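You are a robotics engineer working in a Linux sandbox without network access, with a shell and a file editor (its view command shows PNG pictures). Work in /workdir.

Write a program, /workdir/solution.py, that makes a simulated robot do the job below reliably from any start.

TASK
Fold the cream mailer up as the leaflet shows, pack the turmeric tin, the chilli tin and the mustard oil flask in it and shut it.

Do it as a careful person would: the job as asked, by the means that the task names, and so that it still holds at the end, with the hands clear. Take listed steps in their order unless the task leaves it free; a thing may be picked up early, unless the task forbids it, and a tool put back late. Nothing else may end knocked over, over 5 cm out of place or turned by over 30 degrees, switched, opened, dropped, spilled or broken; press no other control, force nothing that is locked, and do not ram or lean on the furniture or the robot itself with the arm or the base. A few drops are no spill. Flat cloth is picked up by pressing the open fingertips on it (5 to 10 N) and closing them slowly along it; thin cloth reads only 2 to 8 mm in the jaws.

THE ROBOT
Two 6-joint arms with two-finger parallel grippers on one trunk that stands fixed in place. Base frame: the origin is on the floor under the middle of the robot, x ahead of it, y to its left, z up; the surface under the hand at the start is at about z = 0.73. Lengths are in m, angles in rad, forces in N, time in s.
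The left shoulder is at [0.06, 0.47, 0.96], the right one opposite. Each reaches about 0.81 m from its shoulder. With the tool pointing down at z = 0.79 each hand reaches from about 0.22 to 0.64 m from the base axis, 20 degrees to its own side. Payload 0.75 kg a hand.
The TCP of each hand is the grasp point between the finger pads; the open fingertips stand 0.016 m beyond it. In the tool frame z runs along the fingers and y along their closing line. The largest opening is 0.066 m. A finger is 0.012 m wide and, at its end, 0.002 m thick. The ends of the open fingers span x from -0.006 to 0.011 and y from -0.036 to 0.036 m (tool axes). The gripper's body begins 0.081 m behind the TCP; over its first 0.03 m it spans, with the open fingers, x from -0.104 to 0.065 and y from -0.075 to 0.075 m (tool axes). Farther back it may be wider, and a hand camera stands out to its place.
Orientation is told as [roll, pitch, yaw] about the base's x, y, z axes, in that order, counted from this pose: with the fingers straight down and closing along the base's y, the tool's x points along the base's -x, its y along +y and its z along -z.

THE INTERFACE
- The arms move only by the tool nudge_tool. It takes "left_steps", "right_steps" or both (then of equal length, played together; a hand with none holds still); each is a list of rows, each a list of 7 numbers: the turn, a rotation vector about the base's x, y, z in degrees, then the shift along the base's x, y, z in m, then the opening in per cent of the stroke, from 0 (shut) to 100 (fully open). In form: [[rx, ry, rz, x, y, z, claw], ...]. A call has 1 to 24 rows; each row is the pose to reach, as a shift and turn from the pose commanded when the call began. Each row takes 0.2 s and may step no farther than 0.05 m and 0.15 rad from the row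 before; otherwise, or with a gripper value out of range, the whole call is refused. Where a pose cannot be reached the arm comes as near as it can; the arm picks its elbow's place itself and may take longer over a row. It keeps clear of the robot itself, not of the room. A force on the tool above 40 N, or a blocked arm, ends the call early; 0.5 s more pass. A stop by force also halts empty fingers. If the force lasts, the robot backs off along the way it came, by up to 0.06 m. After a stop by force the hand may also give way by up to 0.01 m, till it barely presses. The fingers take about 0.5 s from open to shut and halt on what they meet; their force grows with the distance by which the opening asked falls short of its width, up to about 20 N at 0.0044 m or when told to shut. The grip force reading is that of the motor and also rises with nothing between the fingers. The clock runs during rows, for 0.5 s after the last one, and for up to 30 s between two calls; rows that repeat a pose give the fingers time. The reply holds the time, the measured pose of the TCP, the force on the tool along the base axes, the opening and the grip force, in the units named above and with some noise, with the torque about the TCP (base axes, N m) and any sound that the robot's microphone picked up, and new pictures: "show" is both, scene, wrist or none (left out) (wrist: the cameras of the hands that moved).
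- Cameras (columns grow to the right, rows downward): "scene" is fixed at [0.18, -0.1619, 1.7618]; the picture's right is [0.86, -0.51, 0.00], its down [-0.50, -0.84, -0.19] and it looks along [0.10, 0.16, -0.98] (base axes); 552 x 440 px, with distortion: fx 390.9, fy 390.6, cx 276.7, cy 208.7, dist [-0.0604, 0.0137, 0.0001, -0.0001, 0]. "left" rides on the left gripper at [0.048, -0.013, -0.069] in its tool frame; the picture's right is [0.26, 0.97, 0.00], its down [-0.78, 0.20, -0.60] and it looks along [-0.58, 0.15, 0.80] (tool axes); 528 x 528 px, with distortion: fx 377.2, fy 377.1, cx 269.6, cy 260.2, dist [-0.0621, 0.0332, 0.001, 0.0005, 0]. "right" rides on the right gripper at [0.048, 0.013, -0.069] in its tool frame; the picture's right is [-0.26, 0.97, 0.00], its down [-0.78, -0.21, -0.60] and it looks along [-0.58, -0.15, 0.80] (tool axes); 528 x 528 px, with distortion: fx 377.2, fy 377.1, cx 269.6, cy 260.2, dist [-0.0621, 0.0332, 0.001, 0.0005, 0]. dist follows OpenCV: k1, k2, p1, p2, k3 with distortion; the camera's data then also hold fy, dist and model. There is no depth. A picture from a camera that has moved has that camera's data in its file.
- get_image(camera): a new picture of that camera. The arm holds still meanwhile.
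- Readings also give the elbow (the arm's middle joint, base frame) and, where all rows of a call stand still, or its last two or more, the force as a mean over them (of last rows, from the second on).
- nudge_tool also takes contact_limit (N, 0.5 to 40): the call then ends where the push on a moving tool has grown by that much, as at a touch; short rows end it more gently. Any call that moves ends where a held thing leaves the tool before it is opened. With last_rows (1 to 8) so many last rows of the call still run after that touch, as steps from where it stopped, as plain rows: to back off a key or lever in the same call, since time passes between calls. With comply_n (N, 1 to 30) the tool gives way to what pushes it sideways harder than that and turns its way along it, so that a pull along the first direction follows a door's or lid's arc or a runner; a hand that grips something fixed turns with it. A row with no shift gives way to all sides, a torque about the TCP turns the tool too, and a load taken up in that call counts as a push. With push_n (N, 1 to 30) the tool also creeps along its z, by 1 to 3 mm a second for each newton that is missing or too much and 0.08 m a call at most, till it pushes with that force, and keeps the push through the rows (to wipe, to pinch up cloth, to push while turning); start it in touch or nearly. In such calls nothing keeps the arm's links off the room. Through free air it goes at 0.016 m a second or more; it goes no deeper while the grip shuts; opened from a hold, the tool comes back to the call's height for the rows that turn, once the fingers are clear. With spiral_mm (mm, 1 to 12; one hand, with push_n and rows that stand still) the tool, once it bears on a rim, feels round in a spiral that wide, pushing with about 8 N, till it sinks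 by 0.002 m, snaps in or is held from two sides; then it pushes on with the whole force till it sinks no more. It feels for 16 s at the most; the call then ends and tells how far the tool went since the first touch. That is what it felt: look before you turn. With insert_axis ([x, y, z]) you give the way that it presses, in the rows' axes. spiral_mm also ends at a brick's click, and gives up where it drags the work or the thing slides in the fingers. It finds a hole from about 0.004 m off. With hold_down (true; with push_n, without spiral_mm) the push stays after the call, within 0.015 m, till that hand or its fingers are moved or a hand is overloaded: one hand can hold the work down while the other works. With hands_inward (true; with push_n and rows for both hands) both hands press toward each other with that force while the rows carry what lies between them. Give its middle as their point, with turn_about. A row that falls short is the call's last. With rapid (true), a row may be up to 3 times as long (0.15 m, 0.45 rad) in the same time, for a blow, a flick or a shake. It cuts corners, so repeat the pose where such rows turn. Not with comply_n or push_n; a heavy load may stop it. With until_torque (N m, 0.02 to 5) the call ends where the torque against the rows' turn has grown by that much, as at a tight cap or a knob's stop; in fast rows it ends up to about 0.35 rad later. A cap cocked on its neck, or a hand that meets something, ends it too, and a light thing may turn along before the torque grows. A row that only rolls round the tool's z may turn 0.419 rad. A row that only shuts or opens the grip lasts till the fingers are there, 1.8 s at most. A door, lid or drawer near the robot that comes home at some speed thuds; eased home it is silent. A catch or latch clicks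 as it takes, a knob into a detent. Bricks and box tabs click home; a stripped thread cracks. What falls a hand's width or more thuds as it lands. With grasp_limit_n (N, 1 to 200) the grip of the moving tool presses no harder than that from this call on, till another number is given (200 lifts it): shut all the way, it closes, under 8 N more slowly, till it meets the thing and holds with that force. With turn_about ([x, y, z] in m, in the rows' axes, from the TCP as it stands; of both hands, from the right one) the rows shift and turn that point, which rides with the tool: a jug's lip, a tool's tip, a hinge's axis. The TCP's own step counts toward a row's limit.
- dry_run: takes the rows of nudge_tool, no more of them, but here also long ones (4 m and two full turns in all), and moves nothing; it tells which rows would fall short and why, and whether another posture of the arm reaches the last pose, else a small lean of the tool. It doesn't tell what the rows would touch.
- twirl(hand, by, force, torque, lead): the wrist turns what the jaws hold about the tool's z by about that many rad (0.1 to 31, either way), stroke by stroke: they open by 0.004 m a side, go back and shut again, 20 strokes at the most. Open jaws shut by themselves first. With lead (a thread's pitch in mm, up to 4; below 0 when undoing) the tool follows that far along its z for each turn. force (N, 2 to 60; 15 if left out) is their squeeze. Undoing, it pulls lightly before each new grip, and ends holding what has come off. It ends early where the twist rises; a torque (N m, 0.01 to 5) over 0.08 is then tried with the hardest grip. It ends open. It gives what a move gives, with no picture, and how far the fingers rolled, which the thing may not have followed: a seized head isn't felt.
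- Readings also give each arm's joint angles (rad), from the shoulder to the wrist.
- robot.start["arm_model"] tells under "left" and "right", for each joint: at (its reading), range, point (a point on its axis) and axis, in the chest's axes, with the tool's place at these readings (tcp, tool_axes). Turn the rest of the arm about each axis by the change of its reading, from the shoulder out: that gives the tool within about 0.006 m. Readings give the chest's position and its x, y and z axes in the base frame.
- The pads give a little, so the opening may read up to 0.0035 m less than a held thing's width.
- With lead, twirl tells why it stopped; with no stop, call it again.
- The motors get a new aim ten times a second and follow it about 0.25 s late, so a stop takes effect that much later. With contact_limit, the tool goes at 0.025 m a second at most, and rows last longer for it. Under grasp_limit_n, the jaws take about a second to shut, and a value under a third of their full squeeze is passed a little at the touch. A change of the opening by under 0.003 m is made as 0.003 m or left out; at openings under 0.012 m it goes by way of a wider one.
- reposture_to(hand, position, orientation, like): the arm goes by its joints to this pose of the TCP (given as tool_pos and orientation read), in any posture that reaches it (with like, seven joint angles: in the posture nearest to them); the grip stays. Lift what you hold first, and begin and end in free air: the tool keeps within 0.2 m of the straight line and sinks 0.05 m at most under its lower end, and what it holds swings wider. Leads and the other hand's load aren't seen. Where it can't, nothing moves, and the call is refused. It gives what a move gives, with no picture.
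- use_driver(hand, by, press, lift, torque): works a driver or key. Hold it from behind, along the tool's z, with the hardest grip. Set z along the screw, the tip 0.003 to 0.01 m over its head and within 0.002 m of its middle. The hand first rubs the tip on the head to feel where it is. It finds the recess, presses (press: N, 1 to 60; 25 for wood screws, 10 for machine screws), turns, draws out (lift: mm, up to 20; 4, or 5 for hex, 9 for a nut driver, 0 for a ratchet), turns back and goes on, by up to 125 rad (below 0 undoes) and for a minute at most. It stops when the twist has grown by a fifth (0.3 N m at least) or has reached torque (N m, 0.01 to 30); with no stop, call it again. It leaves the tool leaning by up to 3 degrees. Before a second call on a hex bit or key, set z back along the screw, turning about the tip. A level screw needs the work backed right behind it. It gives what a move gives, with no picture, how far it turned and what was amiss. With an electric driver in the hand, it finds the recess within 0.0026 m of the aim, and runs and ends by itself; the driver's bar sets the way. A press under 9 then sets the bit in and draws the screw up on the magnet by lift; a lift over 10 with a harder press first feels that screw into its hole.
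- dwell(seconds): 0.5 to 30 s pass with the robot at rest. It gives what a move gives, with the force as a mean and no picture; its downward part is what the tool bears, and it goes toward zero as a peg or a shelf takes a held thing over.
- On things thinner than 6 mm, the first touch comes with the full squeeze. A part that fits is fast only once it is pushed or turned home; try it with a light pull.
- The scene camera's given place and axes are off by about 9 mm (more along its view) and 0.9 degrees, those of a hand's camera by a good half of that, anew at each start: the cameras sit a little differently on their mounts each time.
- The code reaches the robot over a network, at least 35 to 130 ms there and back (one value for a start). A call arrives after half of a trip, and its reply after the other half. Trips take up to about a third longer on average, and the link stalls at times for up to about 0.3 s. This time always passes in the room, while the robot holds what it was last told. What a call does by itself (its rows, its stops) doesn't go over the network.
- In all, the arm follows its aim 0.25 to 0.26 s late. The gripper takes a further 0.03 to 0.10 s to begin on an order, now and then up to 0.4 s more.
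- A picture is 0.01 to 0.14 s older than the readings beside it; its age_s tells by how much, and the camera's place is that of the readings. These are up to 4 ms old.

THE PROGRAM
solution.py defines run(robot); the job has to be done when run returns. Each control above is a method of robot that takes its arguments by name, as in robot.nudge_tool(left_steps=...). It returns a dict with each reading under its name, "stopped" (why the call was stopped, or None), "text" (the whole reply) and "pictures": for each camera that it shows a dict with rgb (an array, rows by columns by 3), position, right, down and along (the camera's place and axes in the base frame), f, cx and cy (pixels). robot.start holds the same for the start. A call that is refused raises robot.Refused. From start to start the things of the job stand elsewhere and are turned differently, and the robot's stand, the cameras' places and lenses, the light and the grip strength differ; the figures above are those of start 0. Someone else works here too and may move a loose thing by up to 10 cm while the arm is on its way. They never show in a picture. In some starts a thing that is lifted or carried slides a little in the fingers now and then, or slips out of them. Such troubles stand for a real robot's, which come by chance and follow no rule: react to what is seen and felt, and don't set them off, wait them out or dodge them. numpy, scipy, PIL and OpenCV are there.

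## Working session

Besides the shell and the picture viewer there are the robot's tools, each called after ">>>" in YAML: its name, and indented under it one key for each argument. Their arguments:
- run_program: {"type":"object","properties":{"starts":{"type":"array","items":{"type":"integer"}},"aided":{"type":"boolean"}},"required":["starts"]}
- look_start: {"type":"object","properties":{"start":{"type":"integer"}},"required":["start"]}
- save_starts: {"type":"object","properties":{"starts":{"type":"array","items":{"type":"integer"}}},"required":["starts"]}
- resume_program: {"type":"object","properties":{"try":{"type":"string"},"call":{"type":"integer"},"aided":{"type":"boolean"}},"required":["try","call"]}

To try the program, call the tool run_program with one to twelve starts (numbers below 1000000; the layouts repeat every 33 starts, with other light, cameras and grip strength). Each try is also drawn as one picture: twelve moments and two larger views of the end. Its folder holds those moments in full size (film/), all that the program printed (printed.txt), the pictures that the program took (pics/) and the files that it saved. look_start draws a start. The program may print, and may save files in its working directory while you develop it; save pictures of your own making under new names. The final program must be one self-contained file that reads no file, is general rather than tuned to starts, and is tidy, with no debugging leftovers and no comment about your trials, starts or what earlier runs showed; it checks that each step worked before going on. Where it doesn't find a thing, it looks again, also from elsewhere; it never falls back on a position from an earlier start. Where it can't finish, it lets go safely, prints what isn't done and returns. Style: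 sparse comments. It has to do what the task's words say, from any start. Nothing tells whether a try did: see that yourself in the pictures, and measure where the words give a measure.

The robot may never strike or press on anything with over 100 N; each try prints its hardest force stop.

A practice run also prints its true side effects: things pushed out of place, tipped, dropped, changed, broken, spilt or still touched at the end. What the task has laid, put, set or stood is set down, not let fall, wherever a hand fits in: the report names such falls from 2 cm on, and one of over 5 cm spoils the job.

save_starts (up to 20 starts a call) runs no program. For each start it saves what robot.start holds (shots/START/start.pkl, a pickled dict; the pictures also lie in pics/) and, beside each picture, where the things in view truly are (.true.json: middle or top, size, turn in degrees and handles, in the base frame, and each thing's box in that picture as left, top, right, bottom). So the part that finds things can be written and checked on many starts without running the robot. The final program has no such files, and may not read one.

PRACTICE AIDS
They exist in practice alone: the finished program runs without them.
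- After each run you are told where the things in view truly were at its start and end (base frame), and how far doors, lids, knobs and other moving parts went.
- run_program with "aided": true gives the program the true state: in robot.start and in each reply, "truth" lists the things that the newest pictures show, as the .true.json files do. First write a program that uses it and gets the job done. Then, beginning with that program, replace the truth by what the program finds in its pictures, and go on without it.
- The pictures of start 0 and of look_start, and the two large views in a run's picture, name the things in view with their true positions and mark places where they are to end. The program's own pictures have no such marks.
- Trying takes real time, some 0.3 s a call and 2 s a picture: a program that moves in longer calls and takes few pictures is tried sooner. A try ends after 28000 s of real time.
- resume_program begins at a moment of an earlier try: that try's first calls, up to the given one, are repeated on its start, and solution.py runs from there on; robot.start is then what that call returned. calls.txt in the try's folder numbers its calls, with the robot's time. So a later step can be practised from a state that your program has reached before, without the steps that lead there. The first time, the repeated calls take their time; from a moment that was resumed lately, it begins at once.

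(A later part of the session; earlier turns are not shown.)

View /tmp/a.png

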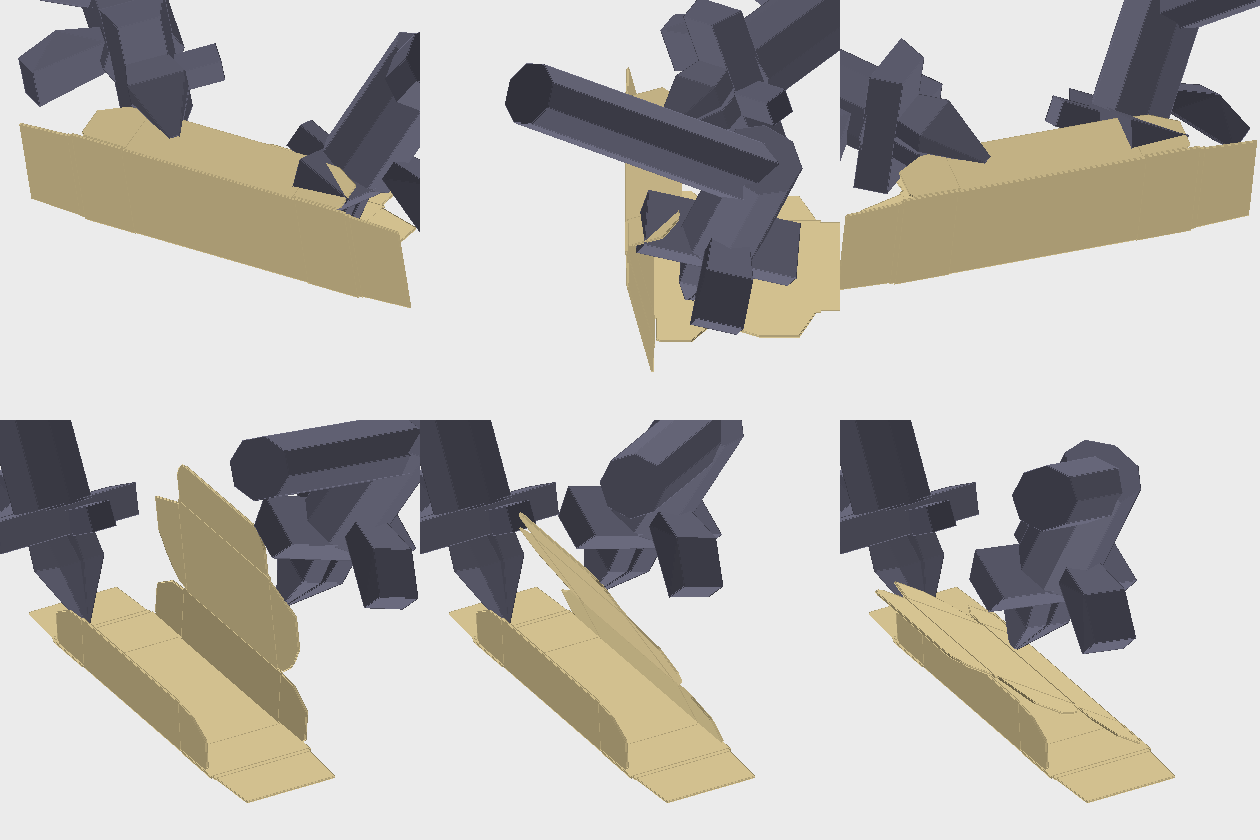

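```bash
cd /workdir; ls dev; wc -l dev/*.py; cat dev/a_core.py
```

```text
a_core.py
b_cal.py
base0.py
c_box.py
e2.py
e3.py
e4.py
e5.py
e6.py
e7.py
e8.py
e9.py
f_steps.py
fit1.py
fit2.py
fit3.py
fit4.py
geo.py
kin0.py
layouts.pkl
lib.py
mk.sh
mock.py
mont.py
stiff.py
vis0.py
z_dev.py
  448 dev/a_core.py
   69 dev/b_cal.py
   73 dev/base0.py
   66 dev/c_box.py
   24 dev/e2.py
   32 dev/e3.py
    6 dev/e4.py
   18 dev/e5.py
    8 dev/e6.py
   18 dev/e7.py
    8 dev/e8.py
    5 dev/e9.py
  126 dev/f_steps.py
   68 dev/fit1.py
   32 dev/fit2.py
   26 dev/fit3.py
   39 dev/fit4.py
   92 dev/geo.py
   25 dev/kin0.py
    9 dev/lib.py
   42 dev/mock.py
   14 dev/mont.py
   18 dev/stiff.py
   18 dev/vis0.py
   74 dev/z_dev.py
 1358 total
"""Fold a roll-end mailer, pack two tins and a flask in it and shut it.

Lengths are in mm and angles in degrees, except for joint angles and at the robot's interface.
"""
import re
from collections import namedtuple

import cv2
import numpy as np
from scipy.optimize import least_squares
from scipy.spatial.transform import Rotation

D = np.pi / 180
HANDS = ('left', 'right')
SIDE = {'left': 1, 'right': -1}
OTHER = {'left': 'right', 'right': 'left'}
DOWN = np.diag([-1., 1., -1.])
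STROKE = 66.
BOARD_Z = 742.
CARD = 1.5


class Trouble(Exception):
    pass


# ---------------------------------------------------------------- geometry

def vec(*v):
    return np.array(v, float)


def unit(v):
    return v / (np.linalg.norm(v, axis=-1, keepdims=True) + 1e-12)


def sin(a):
    return np.sin(a * D)


def cos(a):
    return np.cos(a * D)


def rx(a):
    c, s = cos(a), sin(a)
    return np.array([[1, 0, 0], [0, c, -s], [0, s, c]])


def ry(a):
    c, s = cos(a), sin(a)
    return np.array([[c, 0, s], [0, 1, 0], [-s, 0, c]])


def rz(a):
    c, s = cos(a), sin(a)
    return np.array([[c, -s, 0], [s, c, 0], [0, 0, 1]])


def turn(v):
    return cv2.Rodrigues(np.asarray(v, float) * D)[0]


def turn_of(R):
    return Rotation.from_matrix(R).as_rotvec() / D


def shifted(pose, x):
    return pose[0] + x[:3], turn(x[3:6]) @ pose[1]


def lean(azimuth, tilt, spin=0):
    """Fingers down, spun about the vertical, then leaning so that they point toward the azimuth."""
    return rz(azimuth) @ ry(-tilt) @ rz(spin - azimuth) @ DOWN


# ---------------------------------------------------------------- arms

UPPER, FORE, WRIST = vec(59.5, 0, 300), 300., 199.8
Q_LOW = vec(-3.05, -1.81, 0.04, -3.05, -1.83, -3.05)
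Q_HIGH = vec(3.05, 1.22, 3.10, 3.05, 2.19, 3.05)
STIFFNESS = vec(150, 250, 230, 40, 130, 10)
ARM_SPREAD = np.r_[[1.5] * 6, [6.] * 3, [.5] * 3, 4, 4, 1.5, .4, .4]


def shoulder(hand):
    return vec(60, 470 * SIDE[hand], 960)


def forward(hand, q):
    s, a = -SIDE[hand], q / D
    A = rz(s * a[0]) @ ry(a[1])
    B = A @ ry(a[2])
    R = B @ rz(s * a[3]) @ ry(a[4]) @ rz(s * a[5])
    return shoulder(hand) + A @ UPPER + B[:, 2] * FORE + R[:, 2] * WRIST, R


def inverse(hand, p, R):
    s = -SIDE[hand]
    w = p - R[:, 2] * WRIST - shoulder(hand)
    upper, crank = np.linalg.norm(UPPER), np.arctan2(UPPER[0], UPPER[2])
    c = (w @ w - upper ** 2 - FORE ** 2) / (2 * upper * FORE)
    if abs(c) > 1:
        return None
    bend, waist = np.arccos(c), np.arctan2(w[1], w[0])
    lift = np.arctan2(np.hypot(w[0], w[1]), w[2]) - np.arctan2(FORE * np.sin(bend), upper + FORE * c) - crank
    M = (rz(waist / D) @ ry((lift + bend + crank) / D)).T @ R
    return vec(s * waist, lift, bend + crank, s * np.arctan2(M[1, 2], M[0, 2]),
               np.arccos(np.clip(M[2, 2], -1, 1)), s * np.arctan2(M[2, 1], -M[2, 0]))


def sag_and_play(q):
    """How far each joint rests off its command under gravity, and the half width of its friction band."""
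    lift, fore = q[1], q[1] + q[2]
    hand = np.sin(fore) * np.cos(q[4]) + np.cos(fore) * np.sin(q[4]) * np.cos(q[3])
    elbow = 3.43 * np.sin(fore) + .79 * hand
    torque = elbow + 5.97 * np.sin(lift) + .99 * np.cos(lift)
    sag = vec(0, .21 * torque - .05, .25 + .025 * elbow, 0, .12 * hand, 0)
    return sag * D, vec(.17, .41 + .1 * torque, .4, .18, .27, .19) * D


class Arm:
    """One arm with its calibration: joint offsets, camera mount and foot."""

    def __init__(self, hand, start):
        self.hand = hand
        p, R = self.read_pose(start)
        c, Rc = given_pose(start['pictures'][hand])
        self.mount = R.T @ (c - p), R.T @ Rc
        self.cal = np.zeros(17)
        self.command = None
        self.heading = np.zeros(6)
        self.update(start)
        self.aim = self.goal = self.q
        self.claw, self.push, self.finger = self.gap, np.zeros(3), 0

    def read_pose(self, reply):
        R = Rotation.from_euler('xyz', reply[self.hand + '_orientation']).as_matrix() @ DOWN
        return 1000 * vec(*reply[self.hand + '_tool_pos']), R

    def update(self, reply):
        q = vec(*reply[self.hand + '_joint angles'])[[0, 1, 3, 4, 5, 6]]
        fine = inverse(self.hand, *self.read_pose(reply))
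        self.q = (q + fine) / 2 if fine is not None and np.abs(fine - q).max() < .006 else q
        self.gap = 1000 * reply[self.hand + '_finger_gap']
        self.force = vec(*reply[self.hand + '_force'])

    def pose(self, q=None, cal=None):
        cal = self.cal if cal is None else cal
        p, R = forward(self.hand, (self.q if q is None else q) + cal[:6] * D)
        foot, o = turn([cal[15], cal[16], 0]), shoulder(self.hand)
        return o + foot @ (p - o) + cal[12:15], foot @ R

    def camera(self, q=None, cal=None):
        p, R = self.pose(q, cal)
        c, Rc = shifted(self.mount, (self.cal if cal is None else cal)[6:12])
        return p + R @ c, R @ Rc

    def solve(self, p, R):
        foot, o = turn([self.cal[15], self.cal[16], 0]), shoulder(self.hand)
        q = inverse(self.hand, o + foot.T @ (p - self.cal[12:15] - o), foot.T @ R)
        if q is None:
            return None
        q = q - self.cal[:6] * D
        return q if (q > Q_LOW + .03).all() and (q < Q_HIGH - .03).all() and q[2] > .36 else None

    def give(self, q, point, force):
        """The joints' deflection under a force that the hand exerts at a point."""
        p, R = self.pose(q)
        local = R.T @ (point - p)
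        moved = [self.pose(q + dq) for dq in np.eye(6) * 1e-4]
        return np.array([(m[0] + m[1] @ local - point) @ force for m in moved]) * 10 / STIFFNESS

    def drive(self, q):
        """The joint command that brings the soft joints to q, given the way they move."""
        sag, play = sag_and_play(q)
        self.heading = np.clip(self.heading + (q - self.aim) / (.12 * D), -1, 1)
        self.aim = q
        return q - sag + .9 * play * self.heading

    def order(self, q, pose):
        """The pose to command so that the hand comes to the given one, with the push that it asks for."""
        give = self.give(q, pose.p + pose.R @ tip_point(pose.gap, pose.finger), pose.push) if pose.push.any() else 0
        self.goal, self.claw, self.push, self.finger = q, pose.gap, pose.push, pose.finger
        return Pose(*forward(self.hand, self.drive(q + give)), pose.gap)


# ---------------------------------------------------------------- cameras

def given_pose(pic):
    u, _, vt = np.linalg.svd(np.array([pic['right'], pic['down'], pic['along']], float).T)
    return 1000 * vec(*pic['position']), u @ vt


class View:
    def __init__(self, pic, pose, q=None):
        self.rgb = np.ascontiguousarray(pic['rgb'])
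        self.soft = cv2.GaussianBlur(self.rgb.astype(np.float32), (0, 0), .7)
        self.K = np.array([[pic['f'], 0, pic['cx']], [0, pic.get('fy', pic['f']), pic['cy']], [0, 0, 1.]])
        self.dist = vec(*pic.get('dist', [0] * 5))
        self.size = vec(*self.rgb.shape[1::-1])
        self.pose, self.q = pose, q

    def project(self, P, pose=None):
        c, R = self.pose if pose is None else pose
        X = (P - c) @ R
        z = np.maximum(X[..., 2], .1)
        x, y = X[..., 0] / z, X[..., 1] / z
        k1, k2, p1, p2, k3 = self.dist
        r2 = np.minimum(x * x + y * y, 2.)
        g = 1 + r2 * (k1 + r2 * (k2 + r2 * k3))
        u = x * g + 2 * p1 * np.clip(x * y, -2, 2) + p2 * (r2 + 2 * np.minimum(x * x, 2))
        v = y * g + 2 * p2 * np.clip(x * y, -2, 2) + p1 * (r2 + 2 * np.minimum(y * y, 2))
        return np.stack([u, v], -1) * self.K[[0, 1], [0, 1]] + self.K[:2, 2]

    def on_plane(self, uv, z):
        n = cv2.undistortPoints(np.array(uv, float).reshape(-1, 1, 2), self.K, self.dist).reshape(-1, 2)
        rays = np.c_[n, np.ones(len(n))] @ self.pose[1].T
        return self.pose[0] + rays * ((z - self.pose[0][2]) / rays[:, 2])[:, None]

    def sample(self, uv, image=None):
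        uv = np.clip(uv, -1e4, 1e4).astype(np.float32)
        return cv2.remap(self.soft if image is None else image, uv[..., 0], uv[..., 1], cv2.INTER_LINEAR)

    def inside(self, uv, margin=6):
        return ((uv > margin) & (uv < self.size - 1 - margin)).all(-1)

    def from_above(self, xs, ys, z):
        X, Y = np.meshgrid(xs, ys, indexing='ij')
        return self.sample(self.project(np.stack([X, Y, np.full(X.shape, z)], -1)))


def is_blue(c):
    return (c[..., 2] > 1.15 * c[..., 0]) & (c[..., 2] > 32)


def is_cream(c):
    return (c[..., 0] > .97 * c[..., 2]) & (c[..., 0] > 90) & (c[..., 2] > .6 * c[..., 0])


# ---------------------------------------------------------------- the flat blank

HALF_BLANK = np.array([
    (-103.1, 10.5), (-103.1, 89), (-101.6, 89.2), (-100.2, 110.4), (-85.7, 135.5), (-57.1, 135.5), (-53.6, 132),
    (-53.1, 91), (-52, 91), (-52, 145), (-49, 145.2), (-46, 198.4), (46, 198.4), (49, 145.2), (52, 145), (52, 91),
    (53.1, 91), (53.6, 132), (57.1, 135.5), (85.7, 135.5), (100.2, 110.4), (101.6, 89.2), (103, 89), (105.2, 82.1),
    (107.6, 93.9), (116.3, 105.2), (129, 115.9), (147.4, 126.8), (183.3, 126.8), (198.5, 83.8), (202.9, 84),
    (202.9, 78.7), (231.9, 78.8), (239.5, 75.6), (246.5, 69.8), (249.4, 60.3), (249.4, 0)])
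BLANK = np.r_[HALF_BLANK, HALF_BLANK[::-1] * [1, -1]]


def blank_edges():
    points, normals = [], []
    for i in (0, 2, 3, 4, 9, 10, 11, 12, 13, 18, 19, 20, 24, 25, 26, 27, 28, 31, 32, 33, 34, 35):
        if i in (9, 13):
            continue
        a, b = HALF_BLANK[i], HALF_BLANK[i + 1]
        length, t = np.linalg.norm(b - a), unit(b - a)
        for d in np.arange(3, length - 2, 4.):
            for s in (1, -1):
                points.append([*((a + t * d) * [1, s]), 0])
                normals.append([-t[1], t[0] * s, 0])
    return np.array(points), np.array(normals)


def match_blank(view, centre, reach, yaws):
    """Coarse place (x, y, yaw) of the flat blank in the view, with the share of it that was seen."""
    step = 3.
    xs = centre[0] + np.arange(-140 - reach, 290 + reach, step)
    ys = centre[1] + np.arange(-240 - reach, 240 + reach, step)
    top = view.from_above(xs, ys, BOARD_Z + CARD)
    seen = is_cream(top).astype(np.float32) - is_blue(top)
    best = (-1, None)
    for yaw in yaws:
        shape = np.zeros((int(430 / step), int(480 / step)), np.uint8)
        corners = (BLANK @ rz(yaw)[:2, :2].T + [140, 240]) / step
        cv2.fillPoly(shape, [np.round(corners[:, ::-1] * 16).astype(np.int32)], 1, shift=4)
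        ring = cv2.dilate(shape, np.ones((9, 9), np.uint8)) - shape
        rim = shape - cv2.erode(shape, np.ones((9, 9), np.uint8))
        pattern = rim.astype(np.float32) - ring
        _, score, _, (j, i) = cv2.minMaxLoc(cv2.matchTemplate(seen, pattern, cv2.TM_CCORR) / np.abs(pattern).sum())
        if score > best[0]:
            best = score, vec(xs[i] + 140, ys[j] + 240, yaw)
    return best


def edge_profiles(view, pose, P, along, out, reach):
    uv = view.project(P, pose)
    t = unit(view.project(P + along, pose) - uv)
    n = np.c_[t[:, 1], -t[:, 0]]
    n *= np.where(((view.project(P + out, pose) - uv) * n).sum(1) < 0, -1, 1)[:, None]
    d = np.arange(-reach - 5, reach + 5.01, .5)
    return uv, n, d, view.sample(uv[:, None] + n[:, None] * d[None, :, None])


def peak(d, slope, score):
    i, k = np.arange(len(score)), np.clip(score.argmax(1), 1, len(d) - 2)
    a, b, c = slope[i, k - 1], slope[i, k], slope[i, k + 1]
    return d[k] + .5 * np.clip((a - c) / (2 * (a - 2 * b + c) - 1e-9), -1, 1), score[i, k]


def fit_camera(view, place):
    """The camera's pose from the outline of the blank that lies at place, and the pose's information matrix."""
    P, N = blank_edges()
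    P, N = P @ rz(place[2]).T + [place[0], place[1], BOARD_Z + CARD], N @ rz(place[2]).T
    pose = view.pose
    for reach in (20, 14, 8, 4, 3, 2):
        uv, n, d, colour = edge_profiles(view, pose, P, np.cross([0, 0, 1], N), N, reach)
        slope = -np.gradient(colour[..., 0], axis=1) * 2
        wanted = np.zeros(slope.shape, bool)
        wanted[:, 10:-10] = is_blue(colour)[:, 20:] & is_cream(colour)[:, 4:-16]
        offset, strength = peak(d, slope, slope * wanted)
        ok = (strength > 8) & view.inside(uv)
        if ok.sum() < 40:
            return None
        found = (uv + n * offset[:, None])[ok]
        for _ in range(3):
            e, *others = [((view.project(P[ok], shifted(pose, x)) - found) * n[ok]).sum(1)
                          for x in np.r_[np.zeros((1, 6)), np.eye(6) * .01]]
            J = (np.array(others) - e).T / .01
            w = 1 / (1 + (e / max(.4, reach / 5)) ** 2)
            H = J.T @ (J * w[:, None]) + np.diag([.1] * 3 + [.3] * 3) * (reach ** 2 / 4 if reach > 4 else .01)
            pose = shifted(pose, -np.linalg.solve(H, J.T @ (w * e)))
    return (pose, H / .4 ** 2) if np.median(np.abs(e)) < .5 else None


def locate_camera(view, place, reach):
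    score, seen = match_blank(view, place, reach, place[2] + np.arange(-8, 9, 2))
    if score < .08:
        return None
    R = rz(place[2] - seen[2])
    view.pose = R @ (view.pose[0] - [*seen[:2], 0]) + [*place[:2], 0], R @ view.pose[1]
    return fit_camera(view, place)


# ---------------------------------------------------------------- motion

def tip_point(gap, finger):
    """Middle of a fingertip's inner edge in the tool frame; finger is +1 or -1, or 0 for between the two."""
    return vec(3.5, finger * gap / 2, 15.5)


Pose = namedtuple('Pose', 'p R gap push finger', defaults=(STROKE, np.zeros(3), 0))


def at(tip, R, gap=0., finger=0, push=(0, 0, 0)):
    return Pose(tip - R @ tip_point(gap, finger), R, gap, vec(*push), finger)


def between(a, b, u):
    p, gap, push, finger = (a[i] + (b[i] - a[i]) * u for i in (0, 2, 3, 4))
    return Pose(p, turn(turn_of(b.R @ a.R.T) * u) @ a.R, gap, push, finger)


class Robot:
    def __init__(self, robot):
        self.robot = robot
        self.arms = {h: Arm(h, robot.start) for h in HANDS}
        self.scene_pose = given_pose(robot.start['pictures']['scene'])
        self.reply = robot.start
        self.heard = ''

    def take(self, reply):
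        self.reply = reply
        for arm in self.arms.values():
            arm.update(reply)
        self.heard += ' '.join(line for line in reply['text'].split('\n') if re.search('sound|click', line))

    def aimed(self, hand):
        arm = self.arms[hand]
        return Pose(*arm.pose(arm.goal), arm.claw, arm.push, arm.finger)

    def anchor(self, hand, pose):
        """Move by the joints to an absolute pose, which makes the commanded pose known."""
        arm = self.arms[hand]
        q = arm.solve(*pose[:2])
        if q is None:
            raise Trouble(f'the {hand} hand cannot reach its place')
        arm.aim, arm.goal, arm.push = arm.q, q, np.zeros(3)
        drive = arm.drive(q)
        p, R = forward(hand, drive)
        self.take(self.robot.reposture_to(
            hand=hand, position=(p / 1000).tolist(), orientation=Rotation.from_matrix(R @ DOWN).as_euler('xyz').tolist(),
            like=np.insert(drive, 2, 0).tolist()))
        arm.command = Pose(p, R, arm.claw)

    def swing(self, hand, pose):
        """The way to a pose by the joints, which takes the wrist round on the side that is free."""
        arm = self.arms[hand]
        q = arm.solve(*pose[:2])
        if q is None:
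            raise Trouble(f'the {hand} hand cannot reach its place')
        n = int(np.ceil(np.abs(q - arm.goal).max() / .5 + .01))
        start = self.aimed(hand)
        return [between(start, pose, u)._replace(R=arm.pose(arm.goal + (q - arm.goal) * u)[1])
                for u in np.arange(1, n + 1) / n]

    def move(self, speed=100., settle=0, **paths):
        """Take the hands through their lists of (position, axes, gap), which are played together."""
        paths = {h: [self.aimed(h)] + (p if isinstance(p, list) else [p]) for h, p in paths.items()}
        count = max(len(p) for p in paths.values())
        rows = {h: [] for h in paths}
        for i in range(1, count):
            legs = {h: (p[min(i - 1, len(p) - 1)], p[min(i, len(p) - 1)]) for h, p in paths.items()}
            size = max(max(np.linalg.norm(b[0] - a[0]), 4 * np.linalg.norm(turn_of(b[1] @ a[1].T)), abs(b[2] - a[2]) / 2)
                       for a, b in legs.values())
            n = max(1, int(np.ceil(size / (.2 * speed) - .05)))
            for h, (a, b) in legs.items():
                rows[h] += [between(a, b, (k + 1) / n) for k in range(n)]
        joints = {h: [self.arms[h].solve(*r[:2]) for r in rows[h]] for h in rows}
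        for h in rows:
            if any(q is None for q in joints[h]):
                raise Trouble(f'the {h} hand cannot reach its place')
        orders = [{h: self.arms[h].command for h in rows}]
        for i in range(len(next(iter(rows.values())))):
            now = {h: self.arms[h].order(joints[h][i], rows[h][i]) for h in rows}
            last = orders[-1]
            n = 1 + int(max(max(np.linalg.norm(now[h].p - last[h].p) / 49, np.linalg.norm(turn_of(now[h].R @ last[h].R.T)) / 8.5)
                            for h in rows))
            orders += [{h: between(last[h], now[h], (k + 1) / n) for h in rows} for k in range(n)]
        orders = orders[1:] + orders[-1:] * settle
        for i in range(0, len(orders), 24):
            self.play(orders[i:i + 24])

    def play(self, orders):
        steps = {}
        for h in orders[0]:
            first, self.arms[h].command = self.arms[h].command, orders[-1][h]
            steps[h + '_steps'] = [[*turn_of(o[h].R @ first.R.T).tolist(), *((o[h].p - first.p) / 1000).tolist(),
                                    float(np.clip(100 * o[h].gap / STROKE, 0, 100))] for o in orders]
        self.take(self.robot.nudge_tool(**steps))
        short = [line for line in self.reply['text'].split('\n') if re.search(r'\brow \d', line)]
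        if self.reply['stopped'] or short:
            raise Trouble(f"a move ended early: {self.reply['stopped'] or short[0]}")

    def wait(self, seconds):
        self.take(self.robot.dwell(seconds=seconds))

    def look(self, camera):
        pic = self.robot.get_image(camera=camera)['pictures'][camera]
        if camera == 'scene':
            return View(pic, self.scene_pose)
        arm = self.arms[camera]
        c, Rc = given_pose(pic)
        R = Rc @ arm.mount[1].T
        q = inverse(camera, c - R @ arm.mount[0], R)
        q = q if q is not None and np.abs(q - arm.q).max() < .03 else arm.q
        return View(pic, arm.camera(q), q)
```

```bash
cd /workdir; cat dev/c_box.py dev/f_steps.py dev/z_dev.py dev/e9.py dev/mk.sh
```

```text
# ---------------------------------------------------------------- the mailer

Panel = namedtuple('Panel', 'parent pivot axis outline')


def panels():
    """The blank's panels as they lie flat, with x toward the lid."""
    def both(half):
        return half + [(x, -y) for x, y in half[::-1]]

    found = {
        'base': Panel(None, None, None, both([(-51, 91), (51, 91)])),
        'front': Panel('base', (-51, 0), (0, 1, 0), both([(-103.1, 88), (-51, 88)])),
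        'back': Panel('base', (51, 0), (0, -1, 0), both([(51, 88), (103, 88)])),
        'lid': Panel('back', (103, 0), (0, -1, 0), both([(103, 82.5), (203, 82.5)])),
        'tuck': Panel('lid', (203, 0), (0, -1, 0),
                      both([(203, 78.7), (231.9, 78.8), (239.5, 75.6), (246.5, 69.8), (249.4, 60.3)]))}
    ear = [(53.1, 88), (53.6, 132), (57.1, 135.5), (85.7, 135.5), (100.2, 110.4), (101.6, 88)]
    wing = [(105.2, 82.5), (107.6, 93.9), (116.3, 105.2), (129, 115.9), (147.4, 126.8), (183.3, 126.8), (198.9, 82.5)]
    for hand, s in SIDE.items():
        for name, parent, pivot, outline in (
                ('front ear', 'front', 88, [(-x, y) for x, y in ear]),
                ('back ear', 'back', 88, ear),
                ('wing', 'lid', 82.5, wing),
                ('outer', 'base', 91, [(-52, 91), (-52, 143), (52, 143), (52, 91)]),
                ('top', f'{hand} outer', 143, [(-50, 143), (-50, 148), (50, 148), (50, 143)]),
                ('inner', f'{hand} top', 148, [(-49, 148), (-46, 198.4), (46, 198.4), (49, 148)])):
            found[f'{hand} {name}'] = Panel(parent, (0, pivot * s), (s, 0, 0), [(x, y * s) for x, y in outline])
    return found


PANELS = panels()


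class Box:
    """Where the mailer lies (x, y, yaw) and how far each of its creases is folded."""

    def __init__(self, place):
        self.place = vec(*place)
        self.folds = dict.fromkeys(list(PANELS)[1:], 0.)

    def frames(self):
        found = {'base': (vec(*self.place[:2], BOARD_Z), rz(self.place[2]))}
        for name, fold in self.folds.items():
            parent, pivot, axis, _ = PANELS[name]
            (p, R), o, T = found[parent], vec(*pivot, 1), rx(fold * axis[0]) if axis[0] else ry(fold * axis[1])
            found[name] = p + R @ (o - T @ o), R @ T
        return found

    def point(self, x, y, z):
        return rz(self.place[2]) @ vec(x, y, z) + [*self.place[:2], BOARD_Z]

    def local(self, hand, p):
        return (p - self.point(0, 0, 0)) @ rz(self.place[2]) * [1, SIDE[hand], 1]

    def pose(self, hand, tip, slant, gap=0., finger=0, push=(0, 0, 0)):
        """A hand's pose in the mailer's frame, told as for the left hand; the right hand's is its mirror image.

        slant is how far the fingers point off the vertical toward x and toward y, and their spin.
        """
        s, R = SIDE[hand], rz(self.place[2])
        mirror = vec(1, s, 1)
        axes = lean(np.arctan2(slant[1] * s, slant[0]) / D, np.hypot(slant[0], slant[1]), slant[2] * s)
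        return at(self.point(*(mirror * tip)), R @ axes, gap, finger * s, R @ (mirror * push))


# ---------------------------------------------------------------- folding

UP = vec(0, 0, 1)
REST = (-20, 135, 170), (0, -40, 90)
Rim = namedtuple('Rim', 'hinge way radius normal slant finger lift')


class Folder:
    def __init__(self, bot, box):
        self.bot, self.box, self.pose = bot, box, box.pose

    def go(self, speed=150, settle=0, **paths):
        """Swing each hand to the first pose of its path, and go on straight through the others."""
        paths = {h: p if isinstance(p, list) else [p] for h, p in paths.items()}
        self.bot.move(speed, settle, **{h: self.bot.swing(h, p[0]) + p[1:] for h, p in paths.items()})

    def rest(self):
        self.go(settle=1, **{h: self.pose(h, *REST, STROKE) for h in HANDS})

    def holder(self, hand, x, y, slant, press):
        """Poses of the shut fingertips over, and on, the place where they hold the blank down."""
        def held(above=0, brace=(0, 0, 0)):
            return self.pose(hand, (x, y, 2 + above), slant, push=(0, 0, 0) if above else vec(*brace) - press * UP)
        return held

    def on_rim(self, hand, rim, fold, lip=0, out=0, push=0, down=0):
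        """An open finger's inner face against a flap's free edge, its tip lip below that edge."""
        along, across = rim.way * cos(fold) + UP * sin(fold), UP * cos(fold) - rim.way * sin(fold)
        inward = rim.way * (rim.normal @ rim.way) - rim.normal - along * (rim.normal @ rim.way)
        return self.pose(hand, rim.hinge + along * rim.radius + rim.normal * out - UP * lip, rim.slant, STROKE, rim.finger,
                         push * inward - down * UP + (rim.lift * across if fold else 0))

    def bite(self, hand, rim, held, push, lip, top):
        """Raise a flap that lies flat, or nearly, by friction on its edge."""
        bot, other = self.bot, OTHER[hand]

        def edge(*args, **more):
            return self.on_rim(hand, rim, *args, **more)

        def braced(force):
            return held(0, .7 * force * rim.normal * [1, -1, 1])

        bot.move(80, **{hand: [edge(0, -6, 7), edge(0, 0, 6, down=3)], other: held()})
        ramp = np.linspace(0, push, 2 + int(push / 3))
        bot.move(30, 1, **{hand: [edge(0, push=f, down=3) for f in ramp], other: [braced(f) for f in ramp]})
        folds = np.linspace(60 * lip / rim.radius, top, 2 + int(top / 14))
        easing = push * np.clip((62 - folds) / 25, 0, 1)
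        bot.move(60 + rim.radius / 2, **{hand: [edge(a, lip - 1, push=f) for a, f in zip(folds, easing)],
                                         other: [braced(f) for f in easing]})

    def let_go(self, hand, rim, held, fold):
        """Draw the finger off the raised edge, and round it down to the board."""
        path = [self.on_rim(hand, rim, a, 0, 13) for a in np.linspace(fold - 3, 8, 3)]
        self.bot.move(130, **{hand: path, OTHER[hand]: held()})

    def fold_front(self, hand):
        bot, other = self.bot, OTHER[hand]
        rim = Rim(vec(-51, 20, 0), vec(-1, 0, 0), 52.1, vec(-1, 0, 0), (2, 0, 90), 1, 3)
        held = self.holder(other, 25, 30, (0, -36, 90), 20)

        def face(fold, gap, push=0):
            across = vec(sin(fold), 0, cos(fold))
            return self.pose(hand, vec(-51 - 42 * cos(fold), 42, 1 + 42 * sin(fold)) - across, rim.slant, gap, 1, push * across)

        self.go(**{hand: self.on_rim(hand, rim, 0, -45, 7), other: [held(60), held(12)]})
        self.bite(hand, rim, held, 9, 0, 33)
        self.let_go(hand, rim, held, 33)
        self.bite(hand, rim, held, 6.5, 8, 75)
        arc = (92, 50), (110, 40), (125, 30), (138, 30), (148, 30)
        bot.move(70, **{hand: [face(a, gap, 4) for a, gap in arc], other: [held(0, (-3.5 * sin(a), 0, -3)) for a, _ in arc]})
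        bot.wait(10)
        bot.move(100, **{hand: [face(a, 30) for a in (125, 100, 75)] + [self.pose(hand, (-66, 42, 85), rim.slant, 30, 1)],
                         other: [held()] * 3 + [held(40)]})
        self.box.folds['front'] = 87

    def about(self, pose, hinge, axis, angle):
        o, R = self.box.point(*hinge), turn(rz(self.box.place[2]) @ axis * angle)
        return pose._replace(p=o + R @ (pose.p - o), R=R @ pose.R)

    def crease_back(self, hand):
        """Tilt the base up by the front wall while the other hand holds the back wall down; laid flat again, it lifts the lid."""
        bot, other, front = self.bot, OTHER[hand], self.box.folds['front']
        held = self.holder(other, 82, 55, (-17, -26, 90), 12)

        def grip(gap, back=0):
            tip = vec(-51 - 30 * cos(front), 52 + back, 31 + back)
            return self.about(self.pose(hand, tip, (0, -42, 90), gap), (tip[0], 0, 31), vec(0, 1, 0), front - 90)

        def tilted(angle):
            return self.about(grip(0), (51, 0, 1), vec(0, 1, 0), angle)

        self.go(**{hand: [grip(30, 60), grip(30, 25), grip(30)], other: [held(70), held(10), held()]})
        bot.move(40, 1, **{hand: grip(0)})
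        bot.move(130, **{hand: [tilted(a) for a in np.linspace(0, 76, 7)[1:]]})
        bot.wait(2)
        bot.move(150, **{hand: [tilted(a) for a in (62, 48, 35)]})
        self.go(**{other: [held(40), self.pose(other, (110, 150, 130), (-10, -26, 95))]})
        bot.move(130, **{hand: [tilted(a) for a in (24, 12, 0)]})
        self.box.folds['back'] = 31
        return grip

    def fold_back(self, hand, grip):
        bot, other, now = self.bot, OTHER[hand], self.box.folds['back']
        held = self.holder(other, -12, 154, (0, -31, 90), 18)

        def edge(fold, lip, out=0):
            back = np.interp(fold, (30, 85), (10, 20))
            tip = vec(53 + out + 142 * cos(fold) + lip * np.tan((20 - back) * D), 100 + lip / 3, 1 + 142 * sin(fold) - lip)
            return self.pose(hand, tip, (-back + 6, -20, np.interp(fold, (50, 85), (108, 90))))

        def behind(fold, r, y, back, push=0):
            across = vec(-sin(fold), 0, cos(fold))
            return self.pose(hand, vec(51 + r * cos(fold), y, 1 + r * sin(fold)) - 2 * across, (-back, -22, 90), push=push * across)

        self.go(**{hand: [edge(now, -25, 30), edge(now, 26, 12)]})
        bot.move(100, **{other: [grip(30), grip(30), grip(30, 45), held(60), held(8), held()], hand: edge(now, 26, 3)})
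        arc = [(92, 130, 95, 20), (100, 128, 50, 20), (108, 122, 0, 18), (118, 100, -35, 18), (128, 62, -45, 18), (136, 45, -45, 14)]
        bot.move(130, **{hand: [edge(a, np.interp(a, (now, 80), (26, 12))) for a in np.linspace(now, 80, 5)[1:]]
                         + [behind(*a) for a in arc]})
        bot.move(50, **{hand: behind(147, 42, -45, 10, 4)})
        bot.wait(10)
        bot.move(150, **{hand: [behind(*a) for a in arc[:2:-1]] + [behind(85, 130, 20, 22), behind(83, 215, 40, 15)]})
        self.box.folds['back'] = 87
        bot.move(150, **{hand: self.pose(hand, (30, 140, 225), (0, -25, 90)), other: held(60)})


# ================================================================ development only
import pickle, os, sys, time, traceback
np.set_printoptions(precision=2, suppress=True, linewidth=170)
class Proxy:
    def __init__(s, robot): s._r = robot; s.start = robot.start; s.Refused = robot.Refused; s.n = 0; s.truth = {}; s.log = []
    def __getattr__(s, name):
        f = getattr(s._r, name)
        def call(**kw):
            r = f(**kw); s.n += 1
            for t in r.get('truth') or []: s.truth[t['name'].replace('cream mailer ', '')] = dict(t, n=s.n)
            odd = [l for l in r['text'].split('\n') if not re.match(r'(left_|right_|chest|t:|left joints|right joints|taken)', l)]
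            if odd: print('  NOTE', s.n, name, odd)
            return r
        return call
def angles(bot, cams=('scene',), tag=''):
    p = bot.robot; n0 = p.n
    for c in cams: snap(bot, c)
    T = {k: v for k, v in p.truth.items() if v['n'] > n0}
    short = lambda k: ''.join(w[0] for w in k.split()).upper()
    print(tag, f'[{p.n}]', 'box', *([T['cream mailer'][k] for k in ('centre', 'yaw', 'tilt')] if 'cream mailer' in T else []), {short(k): v['now'] for k, v in sorted(T.items()) if 'now' in v and abs(v['now']) > .5})
def snap(bot, cam):
    return bot.look(cam)
_look = Robot.look
def _logged_look(self, camera):
    v = _look(self, camera)
    if isinstance(self.robot, Proxy):
        os.makedirs('views', exist_ok=True)
        pickle.dump(dict(cam=camera, rgb=v.rgb, K=v.K, dist=v.dist, pose=v.pose, hands={h: (*a.pose(), a.gap) for h, a in self.arms.items()}, q={h: a.q for h, a in self.arms.items()},
                         truth={k: t for k, t in self.robot.truth.items() if t['n'] == self.robot.n}), open(f'views/{self.robot.n:03d}_{camera}.pkl', 'wb'))
    return v
Robot.look = _logged_look
def checkpoint(bot, name, **extra):
    r = bot.robot; bot.robot = None; rep = bot.reply; bot.reply = None
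    state = {k: v for k, v in bot.__dict__.items() if k != 'arms'}; state['arms'] = {h: dict(a.__dict__, command=tuple(a.command[:2])) for h, a in bot.arms.items()}
    pickle.dump((state, extra, r.n), open(f'ck_{name}.pkl', 'wb')); bot.robot = r; bot.reply = rep
    print('checkpoint', name, 'at call', r.n)
def restore(robot, path):
    state, extra, n = pickle.load(open(path, 'rb'))
    bot = Robot.__new__(Robot); bot.__dict__.update(state); bot.robot = Proxy(robot); bot.robot.n = n; bot.reply = robot.start
    for h, d in list(bot.arms.items()):
        a = Arm.__new__(Arm); a.__dict__.update(dict(goal=d['aim'], push=np.zeros(3), finger=0)); a.__dict__.update(d); bot.arms[h] = a; a.command = Pose(*a.command[:2], a.claw)
    return bot, extra
def tip(bot, h, f=0):
    a = bot.arms[h]; p, R = a.pose(); return p + R @ tip_point(a.gap, f)
_take = Robot.take
def _logged_take(self, reply):
    _take(self, reply)
    with open('joints.pkl', 'ab') as f:
        pickle.dump({h: (a.q, None if a.command is None else inverse(h, *a.command[:2]), a.aim, a.force, reply[h + '_ft_torque'], a.gap, reply[h + '_grip_force']) for h, a in self.arms.items()}, f)
Robot.take = _logged_take
def where(bot, box, h, f=0): return box.local(h, tip(bot, h, f * SIDE[h])).round(1)
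def true_box(bot, cams=('scene',)):
    angles(bot, cams); t = bot.robot.truth['cream mailer']; return vec(1000 * t['centre'][0], 1000 * t['centre'][1], (t['yaw'] + 180) % 180 - 90)
TRACE = dict(cams=None, box=None)
def _trace(bot, what):
    if TRACE['cams'] is None: return
    box = TRACE['box']; fr = sys._getframe(2)
    if fr.f_code.co_name == 'go': fr = fr.f_back
    print(f"{fr.f_code.co_name[:10]} t{bot.reply['t']:.0f}", *[f"{h[0].upper()} {box.local(h, tip(bot, h, round(a.finger))).round(0).astype(int).tolist()} g{a.gap:.0f} F{a.force.round(0).astype(int).tolist()}".replace(', ', ',') for h, a in bot.arms.items()], end=' ')
    angles(bot, TRACE['cams']) if TRACE['cams'] and fr.f_code.co_name != 'rest' else print(f'[{bot.robot.n}]')
_move, _wait = Robot.move, Robot.wait
def _m(self, *a, **k):
    try: _move(self, *a, **k)
    finally: _trace(self, 'move')
def _w(self, *a, **k): _wait(self, *a, **k); _trace(self, 'wait')
Robot.move, Robot.wait = _m, _w
def rest_look(F, name=None):
    F.rest(); angles(F.bot, ('left', 'right', 'scene'), 'REST')
    if name: checkpoint(F.bot, name, place=F.box.place, folds=F.box.folds)
def resume(robot, path, cams=('scene',)):
    bot, ex = restore(robot, '/workdir/runs/' + path); box = Box(ex['place']); box.folds.update(ex.get('folds', {}))
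    TRACE.update(cams=cams, box=box); return Folder(bot, box)
def run(robot):
    F = resume(robot, '006_start0/ck_cal.pkl', ['right'])
    TRACE['cams'] = None; F.rest(); F.fold_front('right'); rest_look(F, 'a'); TRACE['cams'] = ['right']
    F.loosen_back('right'); F.box.folds['back'] = F.bot.robot.truth['back wall']['now']; checkpoint(F.bot, 'b', place=F.box.place, folds=F.box.folds)
    F.fold_back('right'); rest_look(F, 'c')
cd /workdir; cat dev/[a-h]_*.py dev/z_dev.py dev/$1.py > solution.py; python3 -m py_compile solution.py
```

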